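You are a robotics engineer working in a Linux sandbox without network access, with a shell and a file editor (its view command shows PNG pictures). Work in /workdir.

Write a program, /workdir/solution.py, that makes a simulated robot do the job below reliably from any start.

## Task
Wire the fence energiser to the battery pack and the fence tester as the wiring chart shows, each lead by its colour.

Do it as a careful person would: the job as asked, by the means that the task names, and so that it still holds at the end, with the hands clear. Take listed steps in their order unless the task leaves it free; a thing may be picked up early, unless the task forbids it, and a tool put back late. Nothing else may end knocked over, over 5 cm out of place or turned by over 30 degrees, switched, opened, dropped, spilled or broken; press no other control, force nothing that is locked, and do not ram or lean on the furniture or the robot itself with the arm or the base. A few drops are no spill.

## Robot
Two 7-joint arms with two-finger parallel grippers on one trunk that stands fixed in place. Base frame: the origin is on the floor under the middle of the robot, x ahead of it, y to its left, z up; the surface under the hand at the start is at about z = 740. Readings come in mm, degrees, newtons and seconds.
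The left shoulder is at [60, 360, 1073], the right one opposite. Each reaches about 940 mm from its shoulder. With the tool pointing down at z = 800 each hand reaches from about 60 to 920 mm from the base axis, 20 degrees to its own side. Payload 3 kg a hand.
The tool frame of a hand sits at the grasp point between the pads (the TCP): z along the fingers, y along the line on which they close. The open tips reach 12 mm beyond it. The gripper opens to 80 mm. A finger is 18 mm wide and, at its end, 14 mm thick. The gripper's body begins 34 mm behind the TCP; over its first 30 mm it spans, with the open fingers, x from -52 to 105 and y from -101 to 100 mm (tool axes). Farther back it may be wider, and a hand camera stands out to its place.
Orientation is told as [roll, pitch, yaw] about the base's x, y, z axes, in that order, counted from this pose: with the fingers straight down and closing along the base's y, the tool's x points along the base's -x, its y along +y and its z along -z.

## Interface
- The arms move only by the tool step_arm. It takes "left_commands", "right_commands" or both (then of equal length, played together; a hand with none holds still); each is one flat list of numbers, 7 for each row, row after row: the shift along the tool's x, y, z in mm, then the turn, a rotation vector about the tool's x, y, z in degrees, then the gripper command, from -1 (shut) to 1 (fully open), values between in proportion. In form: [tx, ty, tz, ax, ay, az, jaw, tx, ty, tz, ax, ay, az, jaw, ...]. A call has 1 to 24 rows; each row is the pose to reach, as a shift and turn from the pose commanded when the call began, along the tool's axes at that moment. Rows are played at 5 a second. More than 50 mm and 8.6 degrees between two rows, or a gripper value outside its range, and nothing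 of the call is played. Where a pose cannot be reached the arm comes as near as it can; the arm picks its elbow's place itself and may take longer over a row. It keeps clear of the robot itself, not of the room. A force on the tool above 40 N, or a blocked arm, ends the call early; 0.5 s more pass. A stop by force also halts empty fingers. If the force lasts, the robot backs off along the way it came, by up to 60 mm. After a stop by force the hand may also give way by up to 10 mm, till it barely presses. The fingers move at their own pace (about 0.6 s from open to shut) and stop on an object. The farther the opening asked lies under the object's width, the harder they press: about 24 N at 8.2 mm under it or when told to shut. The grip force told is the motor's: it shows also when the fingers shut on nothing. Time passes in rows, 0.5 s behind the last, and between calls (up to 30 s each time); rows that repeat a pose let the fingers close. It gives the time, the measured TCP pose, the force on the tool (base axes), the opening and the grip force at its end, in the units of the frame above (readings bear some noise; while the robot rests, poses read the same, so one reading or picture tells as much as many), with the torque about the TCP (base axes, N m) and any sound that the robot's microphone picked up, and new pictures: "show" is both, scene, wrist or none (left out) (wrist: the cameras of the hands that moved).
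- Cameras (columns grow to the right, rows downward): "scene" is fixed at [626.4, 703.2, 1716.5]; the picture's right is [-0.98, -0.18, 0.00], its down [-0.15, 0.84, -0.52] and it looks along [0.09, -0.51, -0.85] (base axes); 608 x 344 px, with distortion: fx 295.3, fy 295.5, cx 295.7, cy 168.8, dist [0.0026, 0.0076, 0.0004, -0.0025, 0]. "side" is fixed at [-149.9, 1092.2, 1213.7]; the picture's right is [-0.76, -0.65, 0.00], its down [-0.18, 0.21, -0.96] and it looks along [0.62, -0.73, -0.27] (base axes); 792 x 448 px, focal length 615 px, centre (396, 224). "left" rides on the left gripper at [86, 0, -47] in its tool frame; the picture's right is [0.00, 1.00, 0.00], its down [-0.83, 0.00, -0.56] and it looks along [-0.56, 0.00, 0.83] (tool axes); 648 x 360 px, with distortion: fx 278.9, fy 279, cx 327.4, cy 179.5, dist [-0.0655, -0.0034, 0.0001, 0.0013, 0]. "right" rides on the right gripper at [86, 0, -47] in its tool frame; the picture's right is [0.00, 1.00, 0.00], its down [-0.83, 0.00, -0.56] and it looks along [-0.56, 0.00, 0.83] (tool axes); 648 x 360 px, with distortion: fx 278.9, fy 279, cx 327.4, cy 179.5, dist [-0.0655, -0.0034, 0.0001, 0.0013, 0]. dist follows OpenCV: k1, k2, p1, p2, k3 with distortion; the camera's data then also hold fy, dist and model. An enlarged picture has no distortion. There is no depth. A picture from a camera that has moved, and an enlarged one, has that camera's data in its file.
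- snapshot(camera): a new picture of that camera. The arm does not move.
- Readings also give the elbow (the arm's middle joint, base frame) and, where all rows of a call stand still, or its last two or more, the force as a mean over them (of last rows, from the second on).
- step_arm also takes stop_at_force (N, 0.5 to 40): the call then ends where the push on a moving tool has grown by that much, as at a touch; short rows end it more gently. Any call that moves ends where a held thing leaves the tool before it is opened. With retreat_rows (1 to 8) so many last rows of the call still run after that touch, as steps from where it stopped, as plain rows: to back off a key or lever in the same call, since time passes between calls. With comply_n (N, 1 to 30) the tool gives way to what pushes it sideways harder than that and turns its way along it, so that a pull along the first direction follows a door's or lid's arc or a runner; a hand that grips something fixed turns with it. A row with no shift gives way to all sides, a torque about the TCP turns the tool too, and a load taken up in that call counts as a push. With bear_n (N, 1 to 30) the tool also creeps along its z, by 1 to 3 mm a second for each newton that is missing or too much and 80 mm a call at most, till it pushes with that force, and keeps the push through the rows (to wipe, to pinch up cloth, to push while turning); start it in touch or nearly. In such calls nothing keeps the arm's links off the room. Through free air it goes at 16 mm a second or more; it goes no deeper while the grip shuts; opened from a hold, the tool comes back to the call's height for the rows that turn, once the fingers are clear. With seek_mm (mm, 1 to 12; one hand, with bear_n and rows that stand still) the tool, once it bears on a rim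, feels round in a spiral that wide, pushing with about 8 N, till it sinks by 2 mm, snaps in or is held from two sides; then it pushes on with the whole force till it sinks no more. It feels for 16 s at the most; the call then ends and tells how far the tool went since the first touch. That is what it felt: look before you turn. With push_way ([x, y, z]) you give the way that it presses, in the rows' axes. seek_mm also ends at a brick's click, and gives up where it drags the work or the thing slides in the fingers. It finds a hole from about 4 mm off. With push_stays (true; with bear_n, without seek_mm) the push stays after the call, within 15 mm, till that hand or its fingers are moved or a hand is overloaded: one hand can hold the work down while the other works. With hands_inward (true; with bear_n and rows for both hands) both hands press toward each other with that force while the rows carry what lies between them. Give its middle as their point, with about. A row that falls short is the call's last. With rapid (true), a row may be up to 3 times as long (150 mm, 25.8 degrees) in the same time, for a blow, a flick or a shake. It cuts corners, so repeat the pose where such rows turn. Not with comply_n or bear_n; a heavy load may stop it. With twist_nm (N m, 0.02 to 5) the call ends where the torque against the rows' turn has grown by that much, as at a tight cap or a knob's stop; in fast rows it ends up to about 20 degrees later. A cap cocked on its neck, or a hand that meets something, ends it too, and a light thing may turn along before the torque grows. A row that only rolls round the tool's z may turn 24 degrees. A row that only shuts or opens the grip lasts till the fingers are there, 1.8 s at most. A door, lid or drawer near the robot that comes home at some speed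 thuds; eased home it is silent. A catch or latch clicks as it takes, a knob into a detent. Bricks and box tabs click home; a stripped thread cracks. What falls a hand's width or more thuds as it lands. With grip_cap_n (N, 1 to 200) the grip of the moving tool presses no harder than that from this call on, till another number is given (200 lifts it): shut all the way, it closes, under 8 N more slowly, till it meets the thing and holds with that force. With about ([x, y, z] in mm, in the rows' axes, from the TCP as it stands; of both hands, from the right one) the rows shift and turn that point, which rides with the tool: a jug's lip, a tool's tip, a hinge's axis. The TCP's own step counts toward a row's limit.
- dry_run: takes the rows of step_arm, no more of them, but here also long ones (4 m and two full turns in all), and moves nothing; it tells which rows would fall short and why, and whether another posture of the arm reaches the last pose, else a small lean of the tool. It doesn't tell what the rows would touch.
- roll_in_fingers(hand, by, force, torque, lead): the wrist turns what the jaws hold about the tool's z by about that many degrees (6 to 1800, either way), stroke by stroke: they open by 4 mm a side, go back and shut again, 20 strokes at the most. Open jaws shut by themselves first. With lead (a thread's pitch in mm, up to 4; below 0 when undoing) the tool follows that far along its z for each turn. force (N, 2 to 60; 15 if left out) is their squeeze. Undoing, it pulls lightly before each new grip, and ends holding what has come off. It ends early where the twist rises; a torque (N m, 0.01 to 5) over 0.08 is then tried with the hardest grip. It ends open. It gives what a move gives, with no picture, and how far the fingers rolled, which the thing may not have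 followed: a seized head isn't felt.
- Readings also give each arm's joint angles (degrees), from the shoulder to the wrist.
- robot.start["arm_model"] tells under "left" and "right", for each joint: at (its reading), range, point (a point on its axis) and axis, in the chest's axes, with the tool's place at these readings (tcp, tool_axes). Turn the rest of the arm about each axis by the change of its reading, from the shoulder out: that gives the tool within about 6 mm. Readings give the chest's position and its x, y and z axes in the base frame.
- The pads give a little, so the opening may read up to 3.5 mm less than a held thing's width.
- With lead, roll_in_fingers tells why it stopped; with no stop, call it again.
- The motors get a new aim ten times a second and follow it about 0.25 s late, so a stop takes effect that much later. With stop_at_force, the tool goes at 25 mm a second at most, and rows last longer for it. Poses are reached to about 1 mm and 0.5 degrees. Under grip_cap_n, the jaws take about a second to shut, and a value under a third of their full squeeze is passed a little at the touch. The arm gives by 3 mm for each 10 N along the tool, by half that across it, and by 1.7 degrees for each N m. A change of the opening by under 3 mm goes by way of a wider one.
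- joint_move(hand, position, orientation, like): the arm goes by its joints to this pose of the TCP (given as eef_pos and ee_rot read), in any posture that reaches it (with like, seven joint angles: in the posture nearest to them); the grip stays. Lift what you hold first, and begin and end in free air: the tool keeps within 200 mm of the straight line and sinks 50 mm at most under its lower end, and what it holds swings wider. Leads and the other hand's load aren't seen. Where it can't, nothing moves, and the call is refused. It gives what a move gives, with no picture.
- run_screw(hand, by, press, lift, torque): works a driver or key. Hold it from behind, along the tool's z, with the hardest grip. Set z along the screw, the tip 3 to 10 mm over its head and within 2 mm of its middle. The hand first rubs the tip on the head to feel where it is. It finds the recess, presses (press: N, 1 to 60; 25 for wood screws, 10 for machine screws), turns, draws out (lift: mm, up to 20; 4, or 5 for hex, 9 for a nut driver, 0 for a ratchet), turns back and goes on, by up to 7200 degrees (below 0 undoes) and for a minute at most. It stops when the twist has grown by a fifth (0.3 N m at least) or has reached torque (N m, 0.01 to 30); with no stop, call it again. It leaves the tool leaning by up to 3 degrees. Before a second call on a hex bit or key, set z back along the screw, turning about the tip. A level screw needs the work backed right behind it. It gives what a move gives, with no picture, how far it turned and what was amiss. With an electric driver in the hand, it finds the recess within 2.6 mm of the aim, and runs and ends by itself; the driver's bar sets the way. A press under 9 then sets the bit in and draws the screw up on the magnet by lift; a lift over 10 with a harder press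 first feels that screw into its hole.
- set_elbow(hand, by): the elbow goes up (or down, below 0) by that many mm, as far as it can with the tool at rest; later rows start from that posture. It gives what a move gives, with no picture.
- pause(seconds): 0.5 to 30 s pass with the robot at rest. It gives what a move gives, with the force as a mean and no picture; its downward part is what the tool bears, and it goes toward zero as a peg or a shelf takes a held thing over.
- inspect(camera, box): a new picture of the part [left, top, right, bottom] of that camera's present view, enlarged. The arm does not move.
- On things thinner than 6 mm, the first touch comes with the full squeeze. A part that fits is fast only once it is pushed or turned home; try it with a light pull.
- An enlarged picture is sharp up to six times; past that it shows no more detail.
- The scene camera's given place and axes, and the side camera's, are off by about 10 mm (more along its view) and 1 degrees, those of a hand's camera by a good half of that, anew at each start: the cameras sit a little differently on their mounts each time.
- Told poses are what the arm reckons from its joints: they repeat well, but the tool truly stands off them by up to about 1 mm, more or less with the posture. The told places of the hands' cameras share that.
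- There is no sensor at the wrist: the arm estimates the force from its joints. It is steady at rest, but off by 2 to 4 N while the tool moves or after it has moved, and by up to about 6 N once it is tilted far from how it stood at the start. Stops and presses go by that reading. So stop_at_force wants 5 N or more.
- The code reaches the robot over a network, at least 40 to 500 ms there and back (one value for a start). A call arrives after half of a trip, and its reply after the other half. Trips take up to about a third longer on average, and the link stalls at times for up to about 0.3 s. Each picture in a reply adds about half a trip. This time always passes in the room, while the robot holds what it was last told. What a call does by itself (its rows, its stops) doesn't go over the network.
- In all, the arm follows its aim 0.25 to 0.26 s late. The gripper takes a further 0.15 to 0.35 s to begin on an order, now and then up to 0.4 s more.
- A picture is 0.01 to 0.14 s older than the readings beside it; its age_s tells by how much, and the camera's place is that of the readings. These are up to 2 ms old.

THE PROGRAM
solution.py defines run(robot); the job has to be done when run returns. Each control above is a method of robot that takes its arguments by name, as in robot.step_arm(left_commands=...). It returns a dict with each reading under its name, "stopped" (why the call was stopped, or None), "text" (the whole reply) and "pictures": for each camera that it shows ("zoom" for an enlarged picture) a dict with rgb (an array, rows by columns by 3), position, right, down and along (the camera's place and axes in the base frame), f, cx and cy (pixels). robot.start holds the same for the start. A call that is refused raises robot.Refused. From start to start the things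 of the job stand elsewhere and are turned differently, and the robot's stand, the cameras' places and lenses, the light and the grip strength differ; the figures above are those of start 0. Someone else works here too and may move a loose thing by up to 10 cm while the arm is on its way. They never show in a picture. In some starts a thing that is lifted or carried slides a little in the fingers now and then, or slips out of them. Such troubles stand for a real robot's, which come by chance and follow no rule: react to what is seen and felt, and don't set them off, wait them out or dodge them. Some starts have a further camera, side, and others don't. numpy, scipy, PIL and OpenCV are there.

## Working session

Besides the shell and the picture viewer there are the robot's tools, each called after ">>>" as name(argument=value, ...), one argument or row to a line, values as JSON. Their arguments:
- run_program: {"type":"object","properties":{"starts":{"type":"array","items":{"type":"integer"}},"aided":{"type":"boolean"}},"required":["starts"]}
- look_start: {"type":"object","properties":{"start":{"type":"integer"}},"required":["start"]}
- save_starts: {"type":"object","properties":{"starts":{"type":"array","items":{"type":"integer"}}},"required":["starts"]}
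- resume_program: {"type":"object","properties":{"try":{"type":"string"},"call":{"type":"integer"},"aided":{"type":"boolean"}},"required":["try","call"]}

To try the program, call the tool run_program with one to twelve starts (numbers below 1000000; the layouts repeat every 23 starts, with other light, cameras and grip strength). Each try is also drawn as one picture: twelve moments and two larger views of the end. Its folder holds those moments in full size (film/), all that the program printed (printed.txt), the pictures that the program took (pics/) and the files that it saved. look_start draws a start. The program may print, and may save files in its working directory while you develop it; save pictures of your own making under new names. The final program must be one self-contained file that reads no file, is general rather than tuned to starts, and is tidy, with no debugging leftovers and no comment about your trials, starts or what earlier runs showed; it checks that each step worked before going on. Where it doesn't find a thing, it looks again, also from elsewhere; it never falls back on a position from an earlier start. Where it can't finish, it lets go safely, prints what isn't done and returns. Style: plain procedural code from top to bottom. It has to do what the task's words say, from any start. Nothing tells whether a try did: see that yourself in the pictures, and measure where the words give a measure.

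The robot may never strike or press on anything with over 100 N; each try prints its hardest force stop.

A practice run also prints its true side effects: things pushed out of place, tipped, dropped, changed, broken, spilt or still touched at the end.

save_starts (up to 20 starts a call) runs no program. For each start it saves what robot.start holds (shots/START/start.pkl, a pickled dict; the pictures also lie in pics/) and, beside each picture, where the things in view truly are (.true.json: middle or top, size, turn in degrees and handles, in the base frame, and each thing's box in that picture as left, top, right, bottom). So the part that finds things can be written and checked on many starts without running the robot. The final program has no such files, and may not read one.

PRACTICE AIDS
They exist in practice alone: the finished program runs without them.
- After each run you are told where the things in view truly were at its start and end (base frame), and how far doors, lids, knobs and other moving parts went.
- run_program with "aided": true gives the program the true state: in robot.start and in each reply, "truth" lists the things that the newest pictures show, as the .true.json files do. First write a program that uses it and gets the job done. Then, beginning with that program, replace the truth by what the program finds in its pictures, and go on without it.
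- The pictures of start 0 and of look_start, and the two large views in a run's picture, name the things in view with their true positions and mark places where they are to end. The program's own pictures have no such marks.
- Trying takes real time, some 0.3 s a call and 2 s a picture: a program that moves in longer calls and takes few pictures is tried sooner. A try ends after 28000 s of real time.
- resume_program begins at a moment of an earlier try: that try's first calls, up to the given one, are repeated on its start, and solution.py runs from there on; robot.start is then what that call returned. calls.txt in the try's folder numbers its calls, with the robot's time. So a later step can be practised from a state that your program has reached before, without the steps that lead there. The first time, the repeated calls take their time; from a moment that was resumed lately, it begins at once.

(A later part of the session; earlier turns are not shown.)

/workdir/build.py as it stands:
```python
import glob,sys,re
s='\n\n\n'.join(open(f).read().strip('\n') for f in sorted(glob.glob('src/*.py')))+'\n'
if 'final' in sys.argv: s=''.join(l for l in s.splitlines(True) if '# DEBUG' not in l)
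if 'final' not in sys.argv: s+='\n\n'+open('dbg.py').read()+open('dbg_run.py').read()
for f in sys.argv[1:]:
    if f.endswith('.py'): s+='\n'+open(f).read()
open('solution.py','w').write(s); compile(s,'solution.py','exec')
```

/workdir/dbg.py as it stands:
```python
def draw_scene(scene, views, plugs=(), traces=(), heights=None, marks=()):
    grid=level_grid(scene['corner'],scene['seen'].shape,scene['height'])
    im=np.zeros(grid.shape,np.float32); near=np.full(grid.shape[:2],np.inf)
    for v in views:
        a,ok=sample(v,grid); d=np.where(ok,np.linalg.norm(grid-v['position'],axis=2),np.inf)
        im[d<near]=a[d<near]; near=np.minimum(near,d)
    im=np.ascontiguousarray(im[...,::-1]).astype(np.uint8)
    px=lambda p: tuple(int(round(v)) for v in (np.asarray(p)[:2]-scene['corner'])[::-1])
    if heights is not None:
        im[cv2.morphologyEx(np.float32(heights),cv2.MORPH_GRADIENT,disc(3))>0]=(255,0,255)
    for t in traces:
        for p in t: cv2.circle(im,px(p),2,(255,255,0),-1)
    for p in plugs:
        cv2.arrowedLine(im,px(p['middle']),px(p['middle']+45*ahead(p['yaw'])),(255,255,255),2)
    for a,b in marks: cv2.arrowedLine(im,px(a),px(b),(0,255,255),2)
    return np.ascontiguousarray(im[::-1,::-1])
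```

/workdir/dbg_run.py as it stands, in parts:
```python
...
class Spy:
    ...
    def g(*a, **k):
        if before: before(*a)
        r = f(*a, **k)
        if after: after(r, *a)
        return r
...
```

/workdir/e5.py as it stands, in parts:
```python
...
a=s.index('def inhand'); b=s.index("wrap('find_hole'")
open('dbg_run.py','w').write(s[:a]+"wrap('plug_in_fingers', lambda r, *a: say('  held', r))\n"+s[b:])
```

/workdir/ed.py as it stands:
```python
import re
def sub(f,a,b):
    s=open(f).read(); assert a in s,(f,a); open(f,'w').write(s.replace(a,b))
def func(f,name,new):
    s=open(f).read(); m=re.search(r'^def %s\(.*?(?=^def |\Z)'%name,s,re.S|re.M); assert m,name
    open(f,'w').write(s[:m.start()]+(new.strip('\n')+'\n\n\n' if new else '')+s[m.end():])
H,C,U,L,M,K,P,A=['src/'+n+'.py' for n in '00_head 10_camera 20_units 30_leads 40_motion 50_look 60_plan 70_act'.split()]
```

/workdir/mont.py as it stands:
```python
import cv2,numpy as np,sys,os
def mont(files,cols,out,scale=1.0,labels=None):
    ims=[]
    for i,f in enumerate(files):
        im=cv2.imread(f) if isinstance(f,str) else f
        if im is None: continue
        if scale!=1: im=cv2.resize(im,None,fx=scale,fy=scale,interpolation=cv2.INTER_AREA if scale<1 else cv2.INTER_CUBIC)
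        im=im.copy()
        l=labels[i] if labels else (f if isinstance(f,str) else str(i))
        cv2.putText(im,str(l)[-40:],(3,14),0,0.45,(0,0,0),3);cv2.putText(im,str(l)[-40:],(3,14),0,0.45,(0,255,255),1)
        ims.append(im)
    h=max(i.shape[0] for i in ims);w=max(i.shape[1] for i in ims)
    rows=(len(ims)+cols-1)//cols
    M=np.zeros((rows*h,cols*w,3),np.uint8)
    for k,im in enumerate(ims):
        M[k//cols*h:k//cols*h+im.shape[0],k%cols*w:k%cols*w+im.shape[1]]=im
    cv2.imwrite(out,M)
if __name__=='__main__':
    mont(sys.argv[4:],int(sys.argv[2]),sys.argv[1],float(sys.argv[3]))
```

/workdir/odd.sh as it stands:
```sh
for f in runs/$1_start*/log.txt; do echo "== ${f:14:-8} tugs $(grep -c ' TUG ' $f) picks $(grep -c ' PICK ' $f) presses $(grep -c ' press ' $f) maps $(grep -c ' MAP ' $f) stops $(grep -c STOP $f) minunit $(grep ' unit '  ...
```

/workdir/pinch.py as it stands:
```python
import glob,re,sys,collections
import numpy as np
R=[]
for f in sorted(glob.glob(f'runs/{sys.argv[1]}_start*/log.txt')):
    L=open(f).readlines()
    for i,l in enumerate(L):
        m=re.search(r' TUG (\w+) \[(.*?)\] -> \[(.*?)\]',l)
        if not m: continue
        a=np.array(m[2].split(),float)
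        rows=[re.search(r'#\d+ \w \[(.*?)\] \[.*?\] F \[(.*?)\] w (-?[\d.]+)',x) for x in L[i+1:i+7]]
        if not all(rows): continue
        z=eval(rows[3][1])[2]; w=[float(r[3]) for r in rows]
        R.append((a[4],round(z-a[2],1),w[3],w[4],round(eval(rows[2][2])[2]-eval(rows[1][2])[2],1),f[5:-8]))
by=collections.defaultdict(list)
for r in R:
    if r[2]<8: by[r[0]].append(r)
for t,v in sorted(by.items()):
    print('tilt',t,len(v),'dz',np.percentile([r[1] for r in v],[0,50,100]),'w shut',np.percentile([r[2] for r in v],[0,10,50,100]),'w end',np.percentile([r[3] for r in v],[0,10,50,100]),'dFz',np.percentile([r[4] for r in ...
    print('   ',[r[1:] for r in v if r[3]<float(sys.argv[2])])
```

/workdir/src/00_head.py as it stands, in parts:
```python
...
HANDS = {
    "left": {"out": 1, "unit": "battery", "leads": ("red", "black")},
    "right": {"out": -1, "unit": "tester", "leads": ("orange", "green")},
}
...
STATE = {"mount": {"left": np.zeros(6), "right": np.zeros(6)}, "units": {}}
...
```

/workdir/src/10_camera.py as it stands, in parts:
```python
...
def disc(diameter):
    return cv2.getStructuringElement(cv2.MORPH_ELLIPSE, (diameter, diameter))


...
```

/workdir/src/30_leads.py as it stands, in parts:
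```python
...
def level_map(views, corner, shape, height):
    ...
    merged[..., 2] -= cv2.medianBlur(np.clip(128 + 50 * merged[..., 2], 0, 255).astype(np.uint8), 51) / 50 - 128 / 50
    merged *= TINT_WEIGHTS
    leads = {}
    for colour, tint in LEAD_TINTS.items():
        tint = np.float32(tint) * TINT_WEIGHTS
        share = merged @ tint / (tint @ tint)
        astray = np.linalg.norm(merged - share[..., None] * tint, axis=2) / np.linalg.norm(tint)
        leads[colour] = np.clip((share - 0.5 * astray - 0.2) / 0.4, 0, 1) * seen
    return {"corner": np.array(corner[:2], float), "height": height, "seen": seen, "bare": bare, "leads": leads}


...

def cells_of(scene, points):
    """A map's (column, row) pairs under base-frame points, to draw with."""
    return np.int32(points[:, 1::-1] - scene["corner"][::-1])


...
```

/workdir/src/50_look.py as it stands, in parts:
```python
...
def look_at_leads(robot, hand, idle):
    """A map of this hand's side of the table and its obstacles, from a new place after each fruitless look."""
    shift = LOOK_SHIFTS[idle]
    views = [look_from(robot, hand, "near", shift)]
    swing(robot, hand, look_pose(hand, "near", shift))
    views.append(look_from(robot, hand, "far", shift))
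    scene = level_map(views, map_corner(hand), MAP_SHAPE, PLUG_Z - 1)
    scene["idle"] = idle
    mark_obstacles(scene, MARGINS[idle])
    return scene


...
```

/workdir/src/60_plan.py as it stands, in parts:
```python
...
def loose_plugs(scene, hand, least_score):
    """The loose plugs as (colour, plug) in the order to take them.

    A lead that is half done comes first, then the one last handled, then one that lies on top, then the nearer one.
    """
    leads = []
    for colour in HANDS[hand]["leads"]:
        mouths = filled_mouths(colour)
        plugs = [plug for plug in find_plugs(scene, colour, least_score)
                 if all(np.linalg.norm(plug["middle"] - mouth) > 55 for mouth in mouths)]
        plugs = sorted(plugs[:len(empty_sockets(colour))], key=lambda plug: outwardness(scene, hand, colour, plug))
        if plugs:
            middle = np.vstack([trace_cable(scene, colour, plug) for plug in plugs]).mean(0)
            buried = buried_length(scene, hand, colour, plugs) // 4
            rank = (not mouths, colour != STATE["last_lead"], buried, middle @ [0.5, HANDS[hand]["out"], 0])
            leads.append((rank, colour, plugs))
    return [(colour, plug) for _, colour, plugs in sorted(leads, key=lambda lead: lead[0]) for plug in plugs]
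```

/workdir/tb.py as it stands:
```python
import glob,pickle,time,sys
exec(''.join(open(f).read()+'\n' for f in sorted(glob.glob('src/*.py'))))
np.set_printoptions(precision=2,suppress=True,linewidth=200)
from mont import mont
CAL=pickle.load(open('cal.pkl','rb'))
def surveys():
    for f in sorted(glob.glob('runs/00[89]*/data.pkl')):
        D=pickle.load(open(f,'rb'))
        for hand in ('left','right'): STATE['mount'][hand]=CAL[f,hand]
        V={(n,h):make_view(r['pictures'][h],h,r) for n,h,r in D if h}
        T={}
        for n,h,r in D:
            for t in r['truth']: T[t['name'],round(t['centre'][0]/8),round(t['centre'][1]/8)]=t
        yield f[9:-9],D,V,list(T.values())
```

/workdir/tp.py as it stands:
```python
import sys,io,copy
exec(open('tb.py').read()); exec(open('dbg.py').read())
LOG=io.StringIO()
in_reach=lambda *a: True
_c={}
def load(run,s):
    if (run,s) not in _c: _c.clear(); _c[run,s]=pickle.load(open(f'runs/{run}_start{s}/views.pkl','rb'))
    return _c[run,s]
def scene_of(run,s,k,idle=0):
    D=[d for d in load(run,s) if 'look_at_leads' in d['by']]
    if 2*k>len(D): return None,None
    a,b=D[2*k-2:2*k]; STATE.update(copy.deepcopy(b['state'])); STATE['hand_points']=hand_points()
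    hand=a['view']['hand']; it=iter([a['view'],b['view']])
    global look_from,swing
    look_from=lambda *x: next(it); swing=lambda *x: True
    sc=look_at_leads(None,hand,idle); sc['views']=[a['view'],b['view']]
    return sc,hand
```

>>> run_program(
  starts=[322,326,329,330,334,335,336,339],
)

```text
start 322: the program ran to its end; ended at 1107 s after 466 calls; force stops 0; side effects: none; picture: runs/020_start322/film.png
truly, at the start (base frame, mm): red lead middle [761.0, 380.0, 743.0]; red plug middle [866.0, 436.0, 746.0], turned -70.0 degrees; red plug middle [889.0, 372.0, 746.0], turned -70.0 degrees; black lead middle [601.0, 591.0, 743.0]; black plug middle [716.0, 546.0, 746.0], turned -127.0 degrees; black plug middle [675.0, 491.0, 746.0], turned -127.0 degrees; green lead middle [752.0, -232.0, 744.0]; green plug middle [865.0, -185.0, 746.0], turned -81.0 degrees; green plug middle [876.0, -252.0, 746.0], turned -81.0 degrees; orange lead middle [657.0, -276.0, 743.0]; orange plug middle [762.0, -210.0, 746.0], turned -74.0 degrees; orange plug middle [781.0, -275.0, 746.0], turned -74.0 degrees; fence tester middle [795.0, -80.0, 795.0], turned -90.0 degrees; fence energiser middle [795.0, 100.0, 800.0], turned -90.0 degrees
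truly, at the end (base frame, mm): red lead middle [618.0, 246.0, 759.0]; red plug middle [732.0, 305.0, 780.0], turned -89.0 degrees; red plug middle [733.0, 175.0, 780.0], turned -90.0 degrees; black lead middle [618.0, 189.0, 760.0]; black plug middle [733.0, 253.0, 780.0], turned -90.0 degrees; black plug middle [733.0, 126.0, 780.0], turned -90.0 degrees; green lead middle [622.0, -18.0, 762.0]; green plug middle [733.0, 74.0, 780.0], turned -90.0 degrees; green plug middle [733.0, -106.0, 780.0], turned -91.0 degrees; orange lead middle [620.0, -16.0, 758.0]; orange plug middle [733.0, -54.0, 780.0], turned 90.0 degrees; orange plug middle [733.0, 25.0, 780.0], turned -90.0 degrees; label middle [788.0, 695.0, 815.0], turned -90.0 degrees; fence tester middle [796.0, -80.0, 795.0], turned -90.0 degrees; battery pack middle [795.0, 279.0, 811.0], turned -90.0 degrees; follower middle [755.0, -500.0, 760.0], turned -90.0 degrees

start 326: the program ran to its end; ended at 745 s after 296 calls; force stops 0; side effects: none; picture: runs/020_start326/film.png
truly, at the start (base frame, mm): red lead middle [810.0, 469.0, 743.0]; red plug middle [925.0, 428.0, 746.0], turned -126.0 degrees; red plug middle [887.0, 371.0, 746.0], turned -127.0 degrees; black lead middle [745.0, 483.0, 745.0]; black plug middle [869.0, 491.0, 747.0], turned -100.0 degrees; black plug middle [854.0, 425.0, 747.0], turned -102.0 degrees; green lead middle [800.0, -209.0, 745.0]; green plug middle [917.0, -188.0, 746.0], turned -101.0 degrees; green plug middle [918.0, -257.0, 746.0], turned -98.0 degrees; orange lead middle [728.0, -193.0, 743.0]; orange plug middle [851.0, -209.0, 746.0], turned -109.0 degrees; orange plug middle [824.0, -268.0, 746.0], turned -110.0 degrees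; fence tester middle [795.0, -80.0, 795.0], turned -90.0 degrees; fence energiser middle [795.0, 100.0, 800.0], turned -90.0 degrees
truly, at the end (base frame, mm): red lead middle [608.0, 224.0, 759.0]; red plug middle [711.0, 304.0, 779.0], turned -84.0 degrees; red plug middle [733.0, 174.0, 780.0], turned -90.0 degrees; black lead middle [611.0, 179.0, 758.0]; black plug middle [717.0, 252.0, 780.0], turned -84.0 degrees; black plug middle [733.0, 125.0, 780.0], turned -90.0 degrees; green lead middle [624.0, -10.0, 759.0]; green plug middle [733.0, 73.0, 780.0], turned -90.0 degrees; green plug middle [733.0, -106.0, 780.0], turned -90.0 degrees; orange lead middle [617.0, -6.0, 760.0]; orange plug middle [733.0, 24.0, 780.0], turned -90.0 degrees; orange plug middle [733.0, -54.0, 779.0], turned -90.0 degrees; battery pack middle [777.0, 285.0, 811.0], turned -84.0 degrees; label middle [788.0, 695.0, 815.0], turned -90.0 degrees; fence tester middle [796.0, -80.0, 795.0], turned -90.0 degrees; follower middle [755.0, -500.0, 760.0], turned -90.0 degrees

start 329: the program ran to its end; ended at 619 s after 277 calls; force stops 0; side effects: none; picture: runs/020_start329/film.png
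truly, at the start (base frame, mm): red lead middle [596.0, 438.0, 743.0]; red plug middle [719.0, 452.0, 746.0], turned -99.0 degrees; red plug middle [708.0, 385.0, 746.0], turned -99.0 degrees; black lead middle [700.0, 462.0, 744.0]; black plug middle [821.0, 484.0, 746.0], turned -94.0 degrees; black plug middle [816.0, 416.0, 746.0], turned -94.0 degrees; green lead middle [657.0, -191.0, 743.0]; green plug middle [779.0, -175.0, 746.0], turned -99.0 degrees; green plug middle [769.0, -243.0, 746.0], turned -99.0 degrees; orange lead middle [811.0, -350.0, 743.0]; orange plug middle [916.0, -284.0, 746.0], turned -74.0 degrees; orange plug middle [934.0, -349.0, 746.0], turned -74.0 degrees; fence tester middle [776.0, -86.0, 795.0], turned -94.0 degrees; battery pack middle [790.0, 284.0, 811.0], turned -89.0 degrees; fence energiser middle [795.0, 100.0, 800.0], turned -90.0 degrees
truly, at the end (base frame, mm): red lead middle [615.0, 237.0, 758.0]; red plug middle [727.0, 309.0, 780.0], turned -89.0 degrees; red plug middle [733.0, 175.0, 780.0], turned -90.0 degrees; black lead middle [622.0, 197.0, 773.0]; black plug middle [733.0, 126.0, 780.0], turned -90.0 degrees; black plug middle [728.0, 257.0, 780.0], turned 92.0 degrees; green lead middle [618.0, -9.0, 759.0]; green plug middle [733.0, 74.0, 780.0], turned -90.0 degrees; green plug middle [725.0, -106.0, 780.0], turned -96.0 degrees; orange lead middle [615.0, -15.0, 760.0]; orange plug middle [733.0, 25.0, 780.0], turned -90.0 degrees; orange plug middle [730.0, -55.0, 780.0], turned -94.0 degrees; label middle [788.0, 695.0, 815.0], turned -90.0 degrees; fence tester middle [791.0, -86.0, 795.0], turned -95.0 degrees; battery pack middle [790.0, 284.0, 811.0], turned -89.0 degrees; follower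 middle [755.0, -500.0, 760.0], turned -90.0 degrees

start 330: the program ran to its end; ended at 647 s after 287 calls; force stops 0; side effects: none; picture: runs/020_start330/film.png
truly, at the start (base frame, mm): red lead middle [633.0, 397.0, 743.0]; red plug middle [746.0, 448.0, 746.0], turned -82.0 degrees; red plug middle [755.0, 380.0, 746.0], turned -82.0 degrees; black lead middle [795.0, 498.0, 743.0]; black plug middle [894.0, 561.0, 746.0], turned -65.0 degrees; black plug middle [923.0, 500.0, 746.0], turned -65.0 degrees; green lead middle [757.0, -172.0, 746.0]; green plug middle [887.0, -175.0, 746.0], turned -126.0 degrees; green plug middle [847.0, -230.0, 746.0], turned -126.0 degrees; orange lead middle [602.0, -261.0, 743.0]; orange plug middle [711.0, -204.0, 746.0], turned -78.0 degrees; orange plug middle [725.0, -270.0, 746.0], turned -78.0 degrees; battery pack middle [776.0, 288.0, 811.0], turned -88.0 degrees; fence tester middle [789.0, -79.0, 795.0], turned -90.0 degrees; fence energiser middle [789.0, 104.0, 800.0], turned -88.0 degrees
truly, at the end (base frame, mm): red lead middle [607.0, 237.0, 758.0]; red plug middle [712.0, 312.0, 780.0], turned -88.0 degrees; red plug middle [730.0, 178.0, 780.0], turned -89.0 degrees; black lead middle [608.0, 197.0, 758.0]; black plug middle [713.0, 260.0, 780.0], turned -89.0 degrees; black plug middle [731.0, 129.0, 780.0], turned -89.0 degrees; green lead middle [625.0, -32.0, 759.0]; green plug middle [732.0, 77.0, 780.0], turned -89.0 degrees; green plug middle [733.0, -104.0, 780.0], turned -91.0 degrees; orange lead middle [616.0, -7.0, 759.0]; orange plug middle [732.0, 28.0, 780.0], turned -89.0 degrees; orange plug middle [733.0, -52.0, 780.0], turned -90.0 degrees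; battery pack middle [776.0, 288.0, 811.0], turned -88.0 degrees; label middle [788.0, 695.0, 815.0], turned -90.0 degrees; fence tester middle [796.0, -78.0, 795.0], turned -90.0 degrees; follower middle [755.0, -500.0, 760.0], turned -90.0 degrees

start 334: the program ran to its end; ended at 953 s after 353 calls; force stops 0; side effects: none; picture: runs/020_start334/film.png
truly, at the start (base frame, mm): red lead middle [636.0, 406.0, 743.0]; red plug middle [756.0, 435.0, 746.0], turned -93.0 degrees; red plug middle [754.0, 366.0, 746.0], turned -91.0 degrees; black lead middle [711.0, 414.0, 744.0]; black plug middle [812.0, 472.0, 746.0], turned -79.0 degrees; black plug middle [844.0, 402.0, 746.0], turned -81.0 degrees; green lead middle [596.0, -223.0, 743.0]; green plug middle [680.0, -132.0, 746.0], turned -59.0 degrees; green plug middle [715.0, -190.0, 746.0], turned -59.0 degrees; orange lead middle [773.0, -226.0, 743.0]; orange plug middle [900.0, -207.0, 746.0], turned -108.0 degrees; orange plug middle [879.0, -271.0, 746.0], turned -108.0 degrees; fence tester middle [777.0, -85.0, 795.0], turned -95.0 degrees
truly, at the end (base frame, mm): red lead middle [618.0, 236.0, 761.0]; red plug middle [732.0, 305.0, 780.0], turned -90.0 degrees; red plug middle [733.0, 175.0, 780.0], turned -90.0 degrees; black lead middle [630.0, 187.0, 761.0]; black plug middle [733.0, 126.0, 780.0], turned -90.0 degrees; black plug middle [732.0, 253.0, 780.0], turned -90.0 degrees; green lead middle [619.0, -12.0, 759.0]; green plug middle [733.0, 74.0, 780.0], turned -90.0 degrees; green plug middle [727.0, -104.0, 780.0], turned -94.0 degrees; orange lead middle [615.0, -19.0, 760.0]; orange plug middle [733.0, 25.0, 780.0], turned -90.0 degrees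; orange plug middle [731.0, -53.0, 780.0], turned -93.0 degrees; label middle [788.0, 695.0, 815.0], turned -90.0 degrees; fence tester middle [792.0, -83.0, 795.0], turned -94.0 degrees; battery pack middle [795.0, 280.0, 811.0], turned -90.0 degrees; follower middle [755.0, -500.0, 760.0], turned -90.0 degrees

start 335: the program ran to its end; ended at 673 s after 279 calls; force stops 0; side effects: none; picture: runs/020_start335/film.png
truly, at the start (base frame, mm): red lead middle [725.0, 410.0, 743.0]; red plug middle [846.0, 439.0, 746.0], turned -92.0 degrees; black lead middle [713.0, 557.0, 743.0]; black plug middle [835.0, 580.0, 746.0], turned -95.0 degrees; black plug middle [829.0, 512.0, 746.0], turned -95.0 degrees; green lead middle [603.0, -232.0, 743.0]; green plug middle [719.0, -189.0, 747.0], turned -86.0 degrees; green plug middle [724.0, -257.0, 746.0], turned -86.0 degrees; orange lead middle [718.0, -190.0, 743.0]; orange plug middle [841.0, -178.0, 746.0], turned -101.0 degrees; orange plug middle [828.0, -245.0, 746.0], turned -101.0 degrees; fence tester middle [775.0, -84.0, 795.0], turned -90.0 degrees; battery pack middle [795.0, 280.0, 811.0], turned -90.0 degrees
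truly, at the end (base frame, mm): red lead middle [618.0, 236.0, 759.0]; red plug middle [732.0, 305.0, 780.0], turned -90.0 degrees; red plug middle [733.0, 175.0, 780.0], turned -90.0 degrees; black lead middle [617.0, 189.0, 761.0]; black plug middle [732.0, 253.0, 780.0], turned -90.0 degrees; black plug middle [733.0, 126.0, 780.0], turned -90.0 degrees; green lead middle [616.0, -14.0, 759.0]; green plug middle [733.0, 74.0, 780.0], turned -90.0 degrees; green plug middle [719.0, -109.0, 780.0], turned -91.0 degrees; orange lead middle [610.0, -7.0, 760.0]; orange plug middle [733.0, 25.0, 780.0], turned -90.0 degrees; orange plug middle [719.0, -58.0, 780.0], turned -89.0 degrees; fence tester middle [782.0, -84.0, 795.0], turned -90.0 degrees; label middle [788.0, 695.0, 815.0], turned -90.0 degrees; battery pack middle [795.0, 280.0, 811.0], turned -90.0 degrees; follower middle [755.0, -500.0, 760.0], turned -90.0 degrees

start 336: the program ran to its end; ended at 725 s after 315 calls; force stops 1, the hardest at 40 N; side effects: none; picture: runs/020_start336/film.png
truly, at the start (base frame, mm): red lead middle [755.0, 564.0, 743.0]; red plug middle [878.0, 566.0, 746.0], turned -105.0 degrees; red plug middle [861.0, 500.0, 746.0], turned -105.0 degrees; black lead middle [677.0, 627.0, 744.0]; black plug middle [801.0, 637.0, 746.0], turned -101.0 degrees; black plug middle [787.0, 571.0, 746.0], turned -102.0 degrees; green lead middle [570.0, -98.0, 741.0]; green plug middle [690.0, -67.0, 746.0], turned -91.0 degrees; green plug middle [688.0, -134.0, 746.0], turned -91.0 degrees; orange lead middle [751.0, -149.0, 743.0]; orange plug middle [874.0, -110.0, 746.0], turned -114.0 degrees; orange plug middle [847.0, -172.0, 746.0],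 turned -114.0 degrees; battery pack middle [761.0, 383.0, 811.0], turned -88.0 degrees; fence energiser middle [784.0, 201.0, 800.0], turned -91.0 degrees; fence tester middle [795.0, 20.0, 795.0], turned -90.0 degrees
truly, at the end (base frame, mm): red lead middle [603.0, 332.0, 757.0]; red plug middle [700.0, 405.0, 780.0], turned -87.0 degrees; red plug middle [733.0, 277.0, 780.0], turned -90.0 degrees; black lead middle [604.0, 275.0, 758.0]; black plug middle [702.0, 354.0, 780.0], turned -88.0 degrees; black plug middle [733.0, 228.0, 780.0], turned -90.0 degrees; green lead middle [623.0, 86.0, 758.0]; green plug middle [733.0, 176.0, 780.0], turned -90.0 degrees; green plug middle [733.0, -6.0, 780.0], turned -90.0 degrees; orange lead middle [621.0, 63.0, 759.0]; orange plug middle [733.0, 127.0, 780.0], turned -90.0 degrees; orange plug middle [733.0, 47.0, 780.0], turned -90.0 degrees; battery pack middle [764.0, 382.0, 811.0], turned -87.0 degrees; label middle [788.0, 795.0, 815.0], turned -90.0 degrees; fence tester middle [796.0, 20.0, 795.0], turned -90.0 degrees; follower middle [755.0, -400.0, 760.0], turned -90.0 degrees

start 339: the program ran to its end; ended at 1093 s after 474 calls; force stops 1, the hardest at 40 N; side effects: none; picture: runs/020_start339/film.png
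truly, at the start (base frame, mm): red lead middle [579.0, 337.0, 742.0]; red plug middle [702.0, 350.0, 746.0], turned -100.0 degrees; red plug middle [691.0, 284.0, 746.0], turned -100.0 degrees; black lead middle [607.0, 564.0, 743.0]; black plug middle [730.0, 578.0, 746.0], turned -99.0 degrees; black plug middle [719.0, 511.0, 746.0], turned -99.0 degrees; green lead middle [681.0, -181.0, 745.0]; green plug middle [801.0, -182.0, 746.0], turned -104.0 degrees; green plug middle [785.0, -248.0, 746.0], turned -104.0 degrees; orange lead middle [573.0, -167.0, 742.0]; orange plug middle [695.0, -148.0, 746.0], turned -97.0 degrees; orange plug middle [687.0, -215.0, 746.0], turned -97.0 degrees; battery pack middle [795.0, 280.0, 811.0], turned -90.0 degrees; fence tester middle [795.0, -80.0, 795.0], turned -90.0 degrees; fence energiser middle [795.0, 100.0, 800.0], turned -90.0 degrees
truly, at the end (base frame, mm): red lead middle [618.0, 239.0, 759.0]; red plug middle [732.0, 305.0, 780.0], turned -90.0 degrees; red plug middle [733.0, 175.0, 780.0], turned -90.0 degrees; black lead middle [617.0, 188.0, 760.0]; black plug middle [732.0, 253.0, 780.0], turned -90.0 degrees; black plug middle [733.0, 126.0, 780.0], turned -90.0 degrees; green lead middle [575.0, 51.0, 691.0]; green plug middle [733.0, 74.0, 780.0], turned -90.0 degrees; green plug middle [554.0, 36.0, 506.0], turned 168.0 degrees; orange lead middle [616.0, -11.0, 759.0]; orange plug middle [733.0, 25.0, 780.0], turned -90.0 degrees; orange plug middle [733.0, -54.0, 780.0], turned -90.0 degrees; label middle [788.0, 695.0, 815.0], turned -90.0 degrees; battery pack middle [795.0, 279.0, 811.0], turned -90.0 degrees; fence tester middle [796.0, -80.0, 795.0], turned -90.0 degrees; follower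 middle [755.0, -500.0, 760.0], turned -90.0 degrees
Not done: the green lead is not home in the tester's EARTH socket.
```

```bash
cd /workdir; bash odd.sh 020 130; python pinch.py 020 2.0; for s in 336 339; do grep -B5 -A2 "passed its limit" runs/020_start$s/log.txt | cut -c1-200; echo; done; grep -E " MAP | TUG | PICK |PLUG" runs/020_start339/log.txt | cut -c1-200 | sed -n '13,60p'; python - <<'EOF'
import cv2
from mont import mont
ims=[];L=[]
for k in range(5,20):
    im=cv2.imread(f'runs/020_start339/map_{k:02d}.jpg')
    if im is not None: ims.append(im[150:,:700]);L.append(f'339:{k}')
mont(ims,5,'v/a.png',0.5,L)
EOF
```

```text
== 322 tugs 13 picks 8 presses 8 maps 21 stops 12 minunit 0.6
 609.5   TUGFAIL
1051.8   SNAPFAIL 3.6
1058.1   GAP ('tester', 'EARTH') 2.9
== 326 tugs 5 picks 8 presses 8 maps 13 stops 0 minunit 0.58
== 329 tugs 4 picks 8 presses 8 maps 12 stops 1 minunit 0.58
== 330 tugs 4 picks 8 presses 8 maps 12 stops 1 minunit 0.61
== 334 tugs 7 picks 8 presses 8 maps 16 stops 7 minunit 0.59
== 335 tugs 4 picks 8 presses 8 maps 12 stops 2 minunit 0.62
== 336 tugs 6 picks 8 presses 8 maps 14 stops 1 minunit 0.57
      #57 l [717.6, 277.6, 789.8] [-0.9, 34.5, 179.1] F [-0.8, -2.1, 0.1] w 11.5 q [-11, 43, 13, 104, -107, 7, -80] STOP stopped i
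 372.5   SHORT left [645.3 231.4 816.   -2.7  51.    0. ] [646.3 230.8 816.2  -2.8  43.    0.1]
== 339 tugs 9 picks 10 presses 7 maps 31 stops 7 minunit 0.56
      #175 r [676.9, -106.6, 814.5] [1.2, 29.7, 179.8] F [1.8, -1.1, 0.1] w 0.0 q [-25, 54, 51, 108, -99, 41, -90] STOP stopped in
 424.7 PLUGFAIL ('energiser', 'EARTH')
 467.2   TUGFAIL
 509.5   TUGFAIL
 673.4   PICKFAIL None
 731.1   PICKFAIL None
Not done: the green lead is not home in the tester's EARTH socket.
tilt -15.0 3 dz [-0.4  0.1  0.3] w shut [2.   2.08 2.4  3.1 ] w end [2.   2.08 2.4  3.1 ] dFz [0.7  1.58 1.8 ]
    []
tilt 0.0 29 dz [-0.2  0.   0.6] w shut [2.2  2.28 2.6  2.9 ] w end [2.2  2.28 2.6  2.9 ] dFz [0.2  1.68 3.  ]
    []
tilt 15.0 6 dz [-0.3 -0.1  0. ] w shut [2.3  2.3  2.55 2.9 ] w end [2.3  2.3  2.55 2.9 ] dFz [0.3 1.1 1.4]
    []
tilt 30.0 3 dz [-0.3  0.   0.1] w shut [1.8  1.96 2.6  3.  ] w end [1.8  1.96 2.6  3.  ] dFz [-0.2   0.12  0.2 ]
    [(np.float64(-0.3), 1.8, 1.8, -0.2, '020_start322')]
tilt 43.0 1 dz [0. 0. 0.] w shut [1.3 1.3 1.3 1.3] w end [24.2 24.2 24.2 24.2] dFz [0.9 0.9 0.9]
    []
      #53 l [691.3, 277.0, 789.3] [-0.2, 35.1, 178.9] F [-1.5, -1.8, -0.9] w 11.5 q [-14, 41, 16, 108, -118, 8, -70]   
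      #54 l [702.2, 276.5, 789.6] [-0.3, 35.1, 178.9] F [-2.7, -0.9, -0.3] w 11.5 q [-13, 42, 15, 106, -115, 7, -73]   
 131.6   hole 8.0
      #55 l [710.2, 276.5, 789.8] [-0.2, 34.9, 178.9] F [-10.7, -0.6, 1.0] w 11.5 q [-12, 43, 14, 105, -112, 7, -76]   
      #56 l [715.3, 277.1, 789.6] [0.0, 34.3, 179.1] F [-12.2, 1.9, 1.6] w 11.5 q [-12, 44, 13, 104, -107, 6, -80]  HEARD snap 
      #57 l [717.6, 277.6, 789.8] [-0.9, 34.5, 179.1] F [-0.8, -2.1, 0.1] w 11.5 q [-11, 43, 13, 104, -107, 7, -80] STOP stopped in row 4 (left hand): the force on the tool passed its limit at 40 N (t
 137.7   press -6.6
 137.7 PLUGGED ('energiser', 'PLUS')

      #170 r [680.0, -313.8, 889.7] [0.0, 35.1, -166.9] F [2.9, 0.5, -0.5] w 36.3 q [-52, 39, 49, 120, -95, 11, -118]   
      #171 r [680.8, -313.4, 800.4] [0.0, 35.0, -167.0] F [2.8, -0.9, 1.6] w 36.3 q [-48, 52, 45, 113, -117, 15, -104]   
      #173 r [680.5, -313.3, 756.0] [0.0, 35.0, -166.0] F [2.2, 1.9, 0.1] w 24.3 q [-47, 59, 44, 110, -124, 16, -102]   
      #174 r [680.5, -313.3, 756.0] [0.0, 35.0, -166.0] F [2.4, 1.7, 0.2] w 11.8 q [-47, 59, 44, 110, -124, 16, -102]   
 419.9   picked [ 680.4 -313.5  755.9   14.    35.     0. ]
      #175 r [676.9, -106.6, 814.5] [1.2, 29.7, 179.8] F [1.8, -1.1, 0.1] w 0.0 q [-25, 54, 51, 108, -99, 41, -90] STOP stopped in row 21 (right hand): the force on the tool passed its limit at 40 N (
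 424.7 PLUGFAIL ('energiser', 'EARTH')
      #176 r [677.0, -106.8, 814.3] [1.2, 29.7, 179.8] F [1.8, -1.3, 0.3] w 24.0 q [-25, 54, 51, 108, -99, 41, -90]   

 275.1 MAP 5 right green [ 799.2 -181.5] -14 0.87 | green [ 782.5 -247.5] -14 0.86 | orange [ 691.8 -148.7] -8 0.76 | orange [ 684.8 -215.2] -8 0.70
 275.1 TUG green [ 612.6 -159.9  752.3 -103.8    0. ] -> [ 541.4 -219.9  768.3 -103.8    0. ]
 318.1 MAP 6 right green [ 731.8 -159.1] 10 0.84 | green [ 715.6 -251.3] 10 0.85 | orange [ 680.1 -177.4] -17 0.74 | orange [ 684.7 -215.4] -9 0.74
 318.1 TUG green [ 563.1 -259.   752.3  -28.     0. ] -> [ 523.4 -439.   768.3  -28.     0. ]
 361.7 MAP 7 right green [ 625.1 -212.7] 63 0.80 | green [ 660.8 -381.8] 18 0.82 | orange [ 658.1 -256.3] -9 0.63
 361.7 TUG green [ 625.1 -212.7  756.  -117.     0. ] -> [ 685.4 -312.7  772.  -117.     0. ]
 405.6 MAP 8 right green [ 687.3 -311.8] 13 0.85 | green [ 662.5 -382.4] 8 0.82 | orange [ 644.7 -236.5] -12 0.64 | orange [ 657.3 -255.8] -11 0.65
 405.6 PICK green [ 680.5 -313.3  755.9   13.    35. ] skew 0.0
 424.7 PLUGFAIL ('energiser', 'EARTH')
 441.4 MAP 9 right green [ 731.6 -169.2] 60 0.83 | green [ 657.1 -386.2] 11 0.82 | orange [ 646.5 -236.9] -13 0.64
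 441.4 TUG green [ 577.7 -302.2  752.3 -143.7    0. ] -> [ 487.4 -122.2  768.3 -143.7    0. ]
 484.6 MAP 10 right green [ 747.5 -169.8] 38 0.84 | green [ 651.5 -390.7] 6 0.79 | orange [ 644.5 -236.3] -12 0.66
 484.6 TUG green [ 575.4 -289.5  752.3 -137.7    0. ] -> [ 487.4 -129.5  768.3 -137.7    0. ]
 527.0 MAP 11 right green [ 750.7 -171.9] 26 0.84 | green [ 646.4 -394. ] 3 0.83 | orange [ 658.8 -255.9] -10 0.64
 527.0 TUG green [ 669.9 -224.3  752.3   30.8    0. ] -> [ 595.4 -184.3  768.3   30.8    0. ]
 567.1 MAP 12 right green [ 690.4 -163.8] 11 0.79 | green [ 646.6 -397.7] -3 0.82 | orange [ 644.9 -236.3] -13 0.64 | orange [ 657.9 -256. ] -11 0.69
 567.1 PICK green [ 683.5 -165.1  755.9   11.    35. ] skew 0.0
 613.8 PLUGGED ('energiser', 'EARTH')
 630.5 MAP 13 right orange [ 647.9 -236. ] -24 0.70 | orange [ 647.4 -257.9] -13 0.70
 644.3 MAP 14 right orange [ 647.7 -235.8] -24 0.66 | orange [ 647.4 -258.8] -15 0.69
 658.8 MAP 15 right green [714.1 120.1] 156 0.61 | orange [ 645.4 -238.2] -30 0.66 | orange [ 645.1 -259.6] -19 0.67
 658.8 PICK orange [ 639.4 -234.7  755.9  -30.    35. ] skew 0.0
 688.4 MAP 16 right orange [ 647.1 -235.9] -24 0.70 | orange [ 648.3 -258.2] -13 0.73
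 702.2 MAP 17 right orange [ 648.5 -235.8] -24 0.65 | orange [ 648.1 -259.4] -16 0.65
 716.7 MAP 18 right green [712.4 120.4] 156 0.63 | orange [ 648.  -240.5] -31 0.61 | orange [ 645.4 -259.8] -19 0.66
 716.7 PICK orange [ 642.  -236.9  755.9  -31.    35. ] skew 0.0
 745.6 MAP 19 right orange [ 647.2 -235.8] -24 0.70 | orange [ 648.7 -258.5] -13 0.73
 759.3 MAP 20 right orange [ 648.4 -235.9] -24 0.65 | orange [ 648.1 -259.1] -15 0.67
 773.9 MAP 21 right green [712.6 121.2] 155 0.64 | orange [ 644.7 -237.6] -30 0.67 | orange [ 645.8 -259.9] -18 0.69
 773.9 TUG orange [ 612.7 -219.   752.3  -30.7    0. ] -> [ 649.4 -179.   768.3  -30.7    0. ]
 812.6 MAP 22 right orange [ 682.4 -199.2] -27 0.77 | orange [ 648.3 -259.8] -10 0.81
 826.3 MAP 23 right orange [ 680.9 -197.5] -24 0.80 | orange [ 648.2 -260.2] -11 0.74
 840.5 MAP 24 right green [713.1 120.3] 156 0.62 | orange [ 682.9 -199.8] -25 0.73 | orange [ 646. -261.] -13 0.69
 840.5 PICK orange [ 676.6 -196.8  755.9  -25.    35. ] skew 0.0
 874.2 PLUGGED ('energiser', 'FENCE')
 891.7 MAP 25 right orange [ 645.  -246.1] -68 0.72
 891.7 TUG orange [ 599.2 -160.9  752.3  -54.3    0. ] -> [ 613.4 -200.9  768.3  -54.3    0. ]
 929.6 MAP 26 right orange [ 664.7 -278.6] -76 0.62
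 929.6 TUG orange [ 655.1 -242.9  755.2  -40.    30. ] -> [ 667.4 -162.9  771.2  -40.    30. ]
 988.8 MAP 27 right orange [ 695.3 -185.1] -40 0.81
 988.8 PICK orange [ 689.9 -180.6  755.9  -28.    35. ] skew 12.0
1022.0 PLUGGED ('tester', 'FENCE')
1038.9 MAP 28 right 
1052.9 MAP 29 right 
1067.3 MAP 30 right green [712.5 119.6] 156 0.63
1082.6 MAP 31 right 
```

View /workdir/v/a.png

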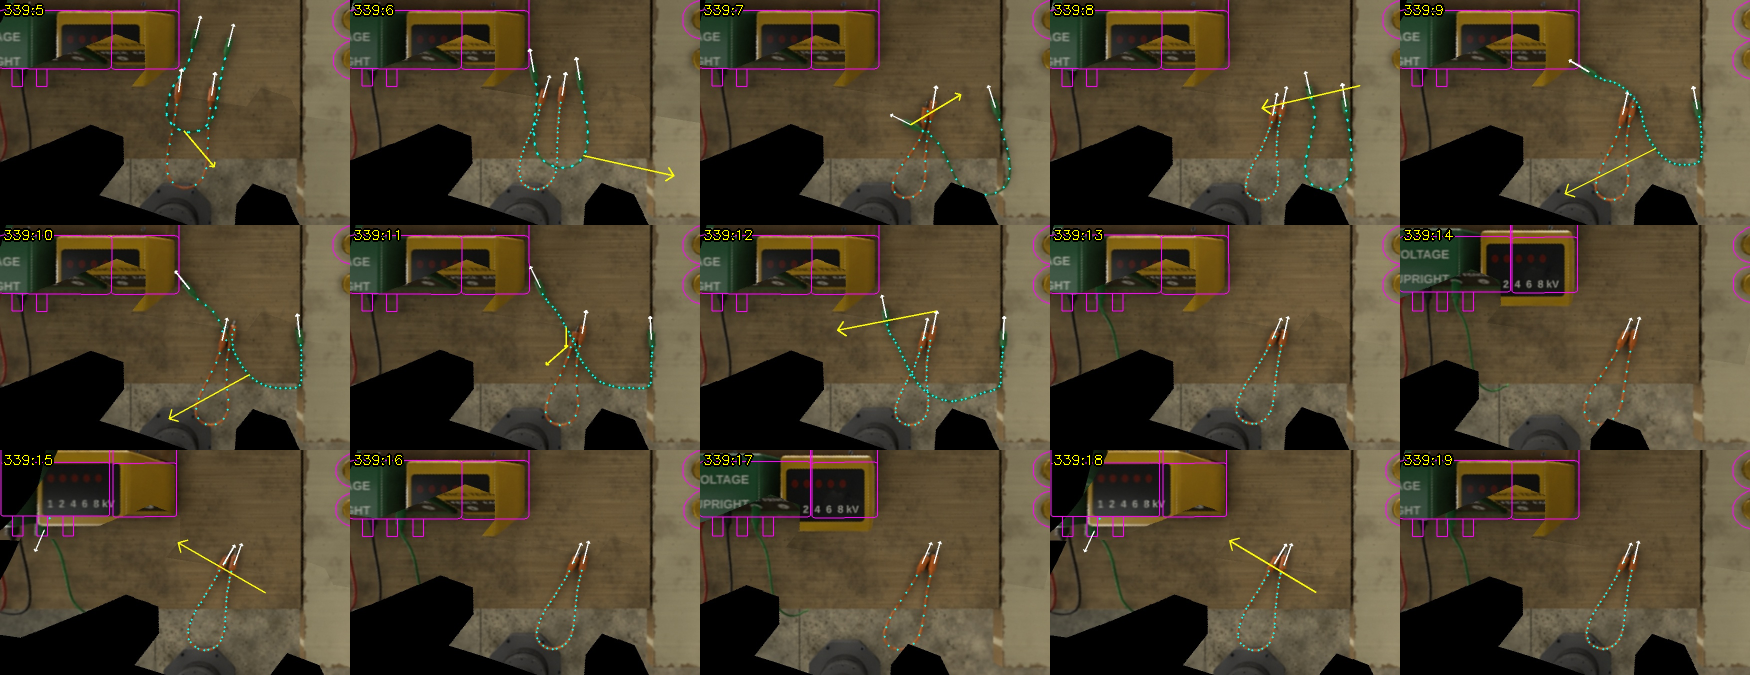

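```bash
cd /workdir && cat > t22.py <<'EOF'
exec(open('tp.py').read())
ims=[];L=[]
for d in load('020',339):
    if 176<d['call']<200 and ('hover_over' in d['by'] or 'look_at_leads' in d['by']):
        ims.append(d['view']['rgb'][...,::-1].copy()); L.append(str(d['call']))
mont(ims[:3],3,'v/a.png',0.85,L[:3])
import glob,re
for f in sorted(glob.glob('runs/0[12][790]_start*/log.txt')):
    run,s=f[5:8],int(f[14:-8])
    if int(run)<17: continue
    ks=[int(l.split()[2]) for l in open(f) if ' MAP ' in l and ' right' in l][:1]+[1]
    o=[]
    for k in ks:
        sc,hand=scene_of(run,s,k); e=int(STATE['edge']-sc['corner'][0])
        seen=sc['seen'][e+10:e+400]; fr=(seen&~sc['bare'][e+10:e+400]).sum(0)/np.maximum(seen.sum(0),200)
        o.append((round(float(fr.max()),2),int(fr.argmax()+sc['corner'][1]-STATE['bench'][1]),int((fr>0.8).sum())))
    print(s,o)
EOF
python t22.py
```

```text
276 [(0.61, -654, 0), (0.41, 687, 0)]
277 [(0.6, -651, 0), (0.48, 337, 0)]
278 [(0.61, -492, 0), (0.41, 686, 0)]
280 [(0.6, -661, 0), (0.47, 689, 0)]
283 [(0.64, -494, 0), (0.45, 686, 0)]
284 [(0.75, -497, 0), (0.47, 689, 0)]
290 [(0.6, -652, 0), (0.45, 688, 0)]
292 [(0.71, -493, 0), (0.45, 686, 0)]
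293 [(0.63, -494, 0), (0.41, 686, 0)]
294 [(0.61, -650, 0), (0.38, 688, 0)]
296 [(0.78, -491, 0), (0.47, 331, 0)]
298 [(0.75, -491, 0), (0.44, 689, 0)]
302 [(0.63, -493, 0), (0.37, 689, 0)]
304 [(0.67, -494, 0), (0.44, 688, 0)]
305 [(0.68, -493, 0), (0.45, 688, 0)]
306 [(0.76, -494, 0), (0.39, 689, 0)]
308 [(0.59, -652, 0), (0.5, 340, 0)]
309 [(0.6, -653, 0), (0.45, 379, 0)]
310 [(0.67, -492, 0), (0.37, 687, 0)]
311 [(0.77, -493, 0), (0.62, 269, 0)]
312 [(0.68, -492, 0), (0.48, 272, 0)]
314 [(0.61, -651, 0), (0.41, 687, 0)]
318 [(0.61, -495, 0), (0.44, 689, 0)]
320 [(0.59, -652, 0), (0.47, 688, 0)]
322 [(0.58, -650, 0), (0.37, 688, 0)]
326 [(0.61, -492, 0), (0.38, 687, 0)]
329 [(0.69, -494, 0), (0.39, 687, 0)]
330 [(0.64, -496, 0), (0.45, 689, 0)]
334 [(0.74, -492, 0), (0.63, 268, 0)]
335 [(0.61, -492, 0), (0.47, 275, 0)]
336 [(0.6, -657, 0), (0.44, 689, 0)]
339 [(0.6, -493, 0), (0.44, 688, 0)]
```

View /workdir/v/a.png

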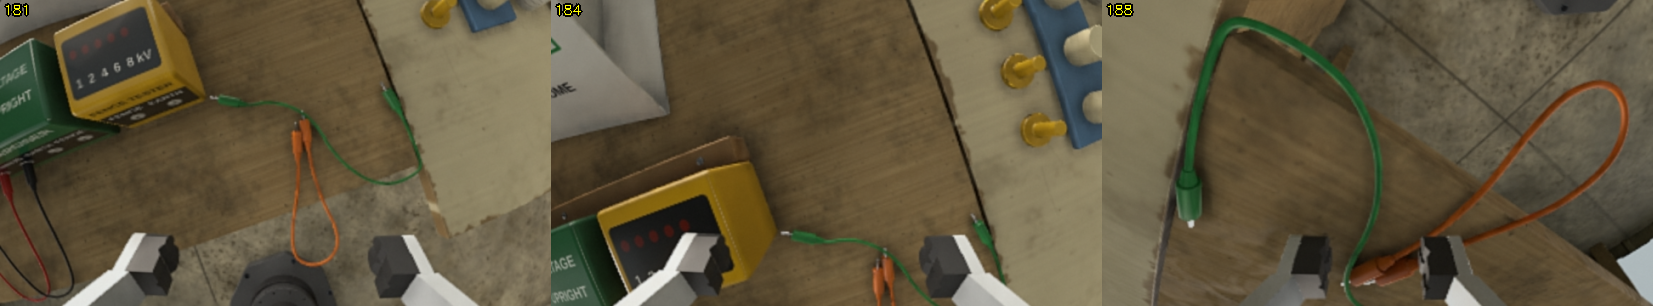

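```bash
cd /workdir && cat > e12.py <<'EOF'
from ed import *
sub(L, '''    return {"corner": np.array(corner[:2], float), "height": height, "seen": seen, "bare": bare, "leads": leads}''',
'''    return {"corner": np.array(corner[:2], float), "height": height, "leads": leads,
            "seen": seen, "bare": bare, "dark": seen & (merged[..., 2] < -0.15)}''')
sub(L, '''def cells_of(''', '''def side_edge(scene, out):
    """How far out to the side the table top ends: at the dark gap to the next one, or else beyond the map."""
    rows = np.arange(10, 350) + int(STATE["edge"] - scene["corner"][0])
    dark = cv2.dilate(np.uint8(scene["dark"]), disc(5)).take(rows, 0, mode="clip").mean(0)
    return out * (scene["corner"][1] + dark.argmax()) if dark.max() > 0.85 else math.inf


def cells_of(''')
sub(K, '''    scene["idle"] = idle
''', '''    scene.update(idle=idle, side=side_edge(scene, HANDS[hand]["out"]))
''')
sub(P, "np.linalg.norm(plug[\"middle\"] - mouth) > 55", "np.linalg.norm(plug[\"middle\"] - mouth) > 75")
EOF
python e12.py; python build.py; cat > t22.py <<'EOF'
exec(open('tp.py').read())
import glob,re
O={'left':[],'right':[]}
for f in sorted(glob.glob('runs/0[12][45790]_start*/log.txt')):
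    run,s=f[5:8],int(f[14:-8])
    if int(run)<14: continue
    for k in [int(l.split()[2]) for l in open(f) if ' MAP ' in l][::2]:
        sc,hand=scene_of(run,s,k); rows = np.arange(10, 350) + int(STATE["edge"] - sc["corner"][0])
        dark = cv2.dilate(np.uint8(sc["dark"]), disc(5)).take(rows, 0, mode="clip").mean(0)
        O[hand].append((round(float(dark.max()),2),int(dark.argmax()+sc['corner'][1]-STATE['bench'][1]),s,k))
print(len(O['right']),sorted(O['right'])[:25]); print(sorted(set(o[1] for o in O['right'] if o[0]>0.85)))
print(sorted(O['left'])[::-1][:15])
R=[]
for f in sorted(glob.glob('runs/0[12][3-9,0]_start*/log.txt')):
    if int(f[5:8])<13: continue
    L=[l for l in open(f) if re.search(' (MAP|PICK|PLUGGED) ',l)]
    for i,l in enumerate(L[:-1]):
        if "PLUGGED ('energiser'" in l:
            c=L[i-1].split()[2]; g=lambda l:[[round(float(x)) for x in p] for p in re.findall(c+r' \[ *([\d.]+) +(-?[\d.]+) *\] (-?\d+)',l)]
            R.append((g(L[i+1]),g(L[i-2]),c,f[5:-8]))
for r in sorted(R)[:16]: print(r)
EOF
timeout 570 python t22.py
```

```text
163 [(0.77, -493, 339, 11), (0.86, -494, 339, 9), (0.91, -496, 293, 7), (0.96, -494, 339, 7), (0.98, -494, 280, 9), (0.98, -493, 230, 7), (0.98, -493, 283, 25), (0.99, -495, 214, 11), (0.99, -495, 283, 23), (0.99, -494, 214, 9), (0.99, -494, 230, 11), (0.99, -494, 276, 11), (0.99, -494, 276, 13), (0.99, -494, 302, 7), (0.99, -493, 230, 9), (0.99, -493, 322, 15), (0.99, -493, 322, 21), (0.99, -493, 329, 9), (0.99, -492, 211, 9), (1.0, -500, 215, 9), (1.0, -500, 284, 7), (1.0, -500, 284, 9), (1.0, -500, 284, 11), (1.0, -499, 215, 11), (1.0, -499, 215, 13)]
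[-500, -499, -498, -497, -496, -495, -494, -493, -492, -491]
[(0.58, 339, 239, 1), (0.57, 335, 231, 1), (0.57, 330, 296, 1), (0.57, 322, 236, 1), (0.57, 320, 305, 1), (0.56, 336, 277, 1), (0.56, 198, 298, 5), (0.55, 383, 298, 3), (0.55, 383, 298, 1), (0.55, 379, 240, 1), (0.55, 340, 308, 1), (0.54, 379, 309, 1), (0.54, 195, 230, 5), (0.54, 193, 276, 5), (0.53, 421, 312, 5)]
([], [[686, -236, 18], [674, -321, 13]], 'orange', '020_start334')
([], [[690, -164, 11], [647, -398, -3]], 'green', '020_start339')
([[590, 408, 50]], [[652, 313, 35], [595, 402, 44]], 'black', '013_start129')
([[591, -253, -75]], [[726, -237, 16], [633, -461, -37]], 'orange', '014_start211')
([[593, -258, -75]], [[721, -240, 15], [630, -465, -40]], 'orange', '020_start326')
([[594, -253, -76]], [[725, -237, 11], [632, -462, -48]], 'orange', '017_start280')
([[599, 421, 83]], [[667, 477, -36], [685, 570, 17]], 'black', '020_start334')
([[602, -95, -70]], [[706, -125, -11], [656, -226, -28]], 'green', '017_start292')
([[606, -317, -89]], [[701, -452, -12], [693, -508, -4]], 'orange', '015_start230')
([[614, 342, 39]], [[662, 545, -2], [691, 602, -4]], 'black', '019_start320')
([[616, 344, 48]], [[665, 382, -19], [682, 534, 2]], 'black', '017_start280')
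([[618, -209, -68]], [[630, -94, -18], [626, -211, -44]], 'green', '016_start261')
([[618, 357, 52]], [[667, 378, -18], [682, 533, 4]], 'black', '020_start326')
([[622, 527, 72]], [[630, 517, -30], [656, 633, -18]], 'black', '020_start336')
([[623, 404, 60]], [[662, 547, -2], [690, 600, -4]], 'black', '013_start136')
([[623, 513, 64]], [[679, 459, 32], [634, 524, 21]], 'black', '014_start221')
```

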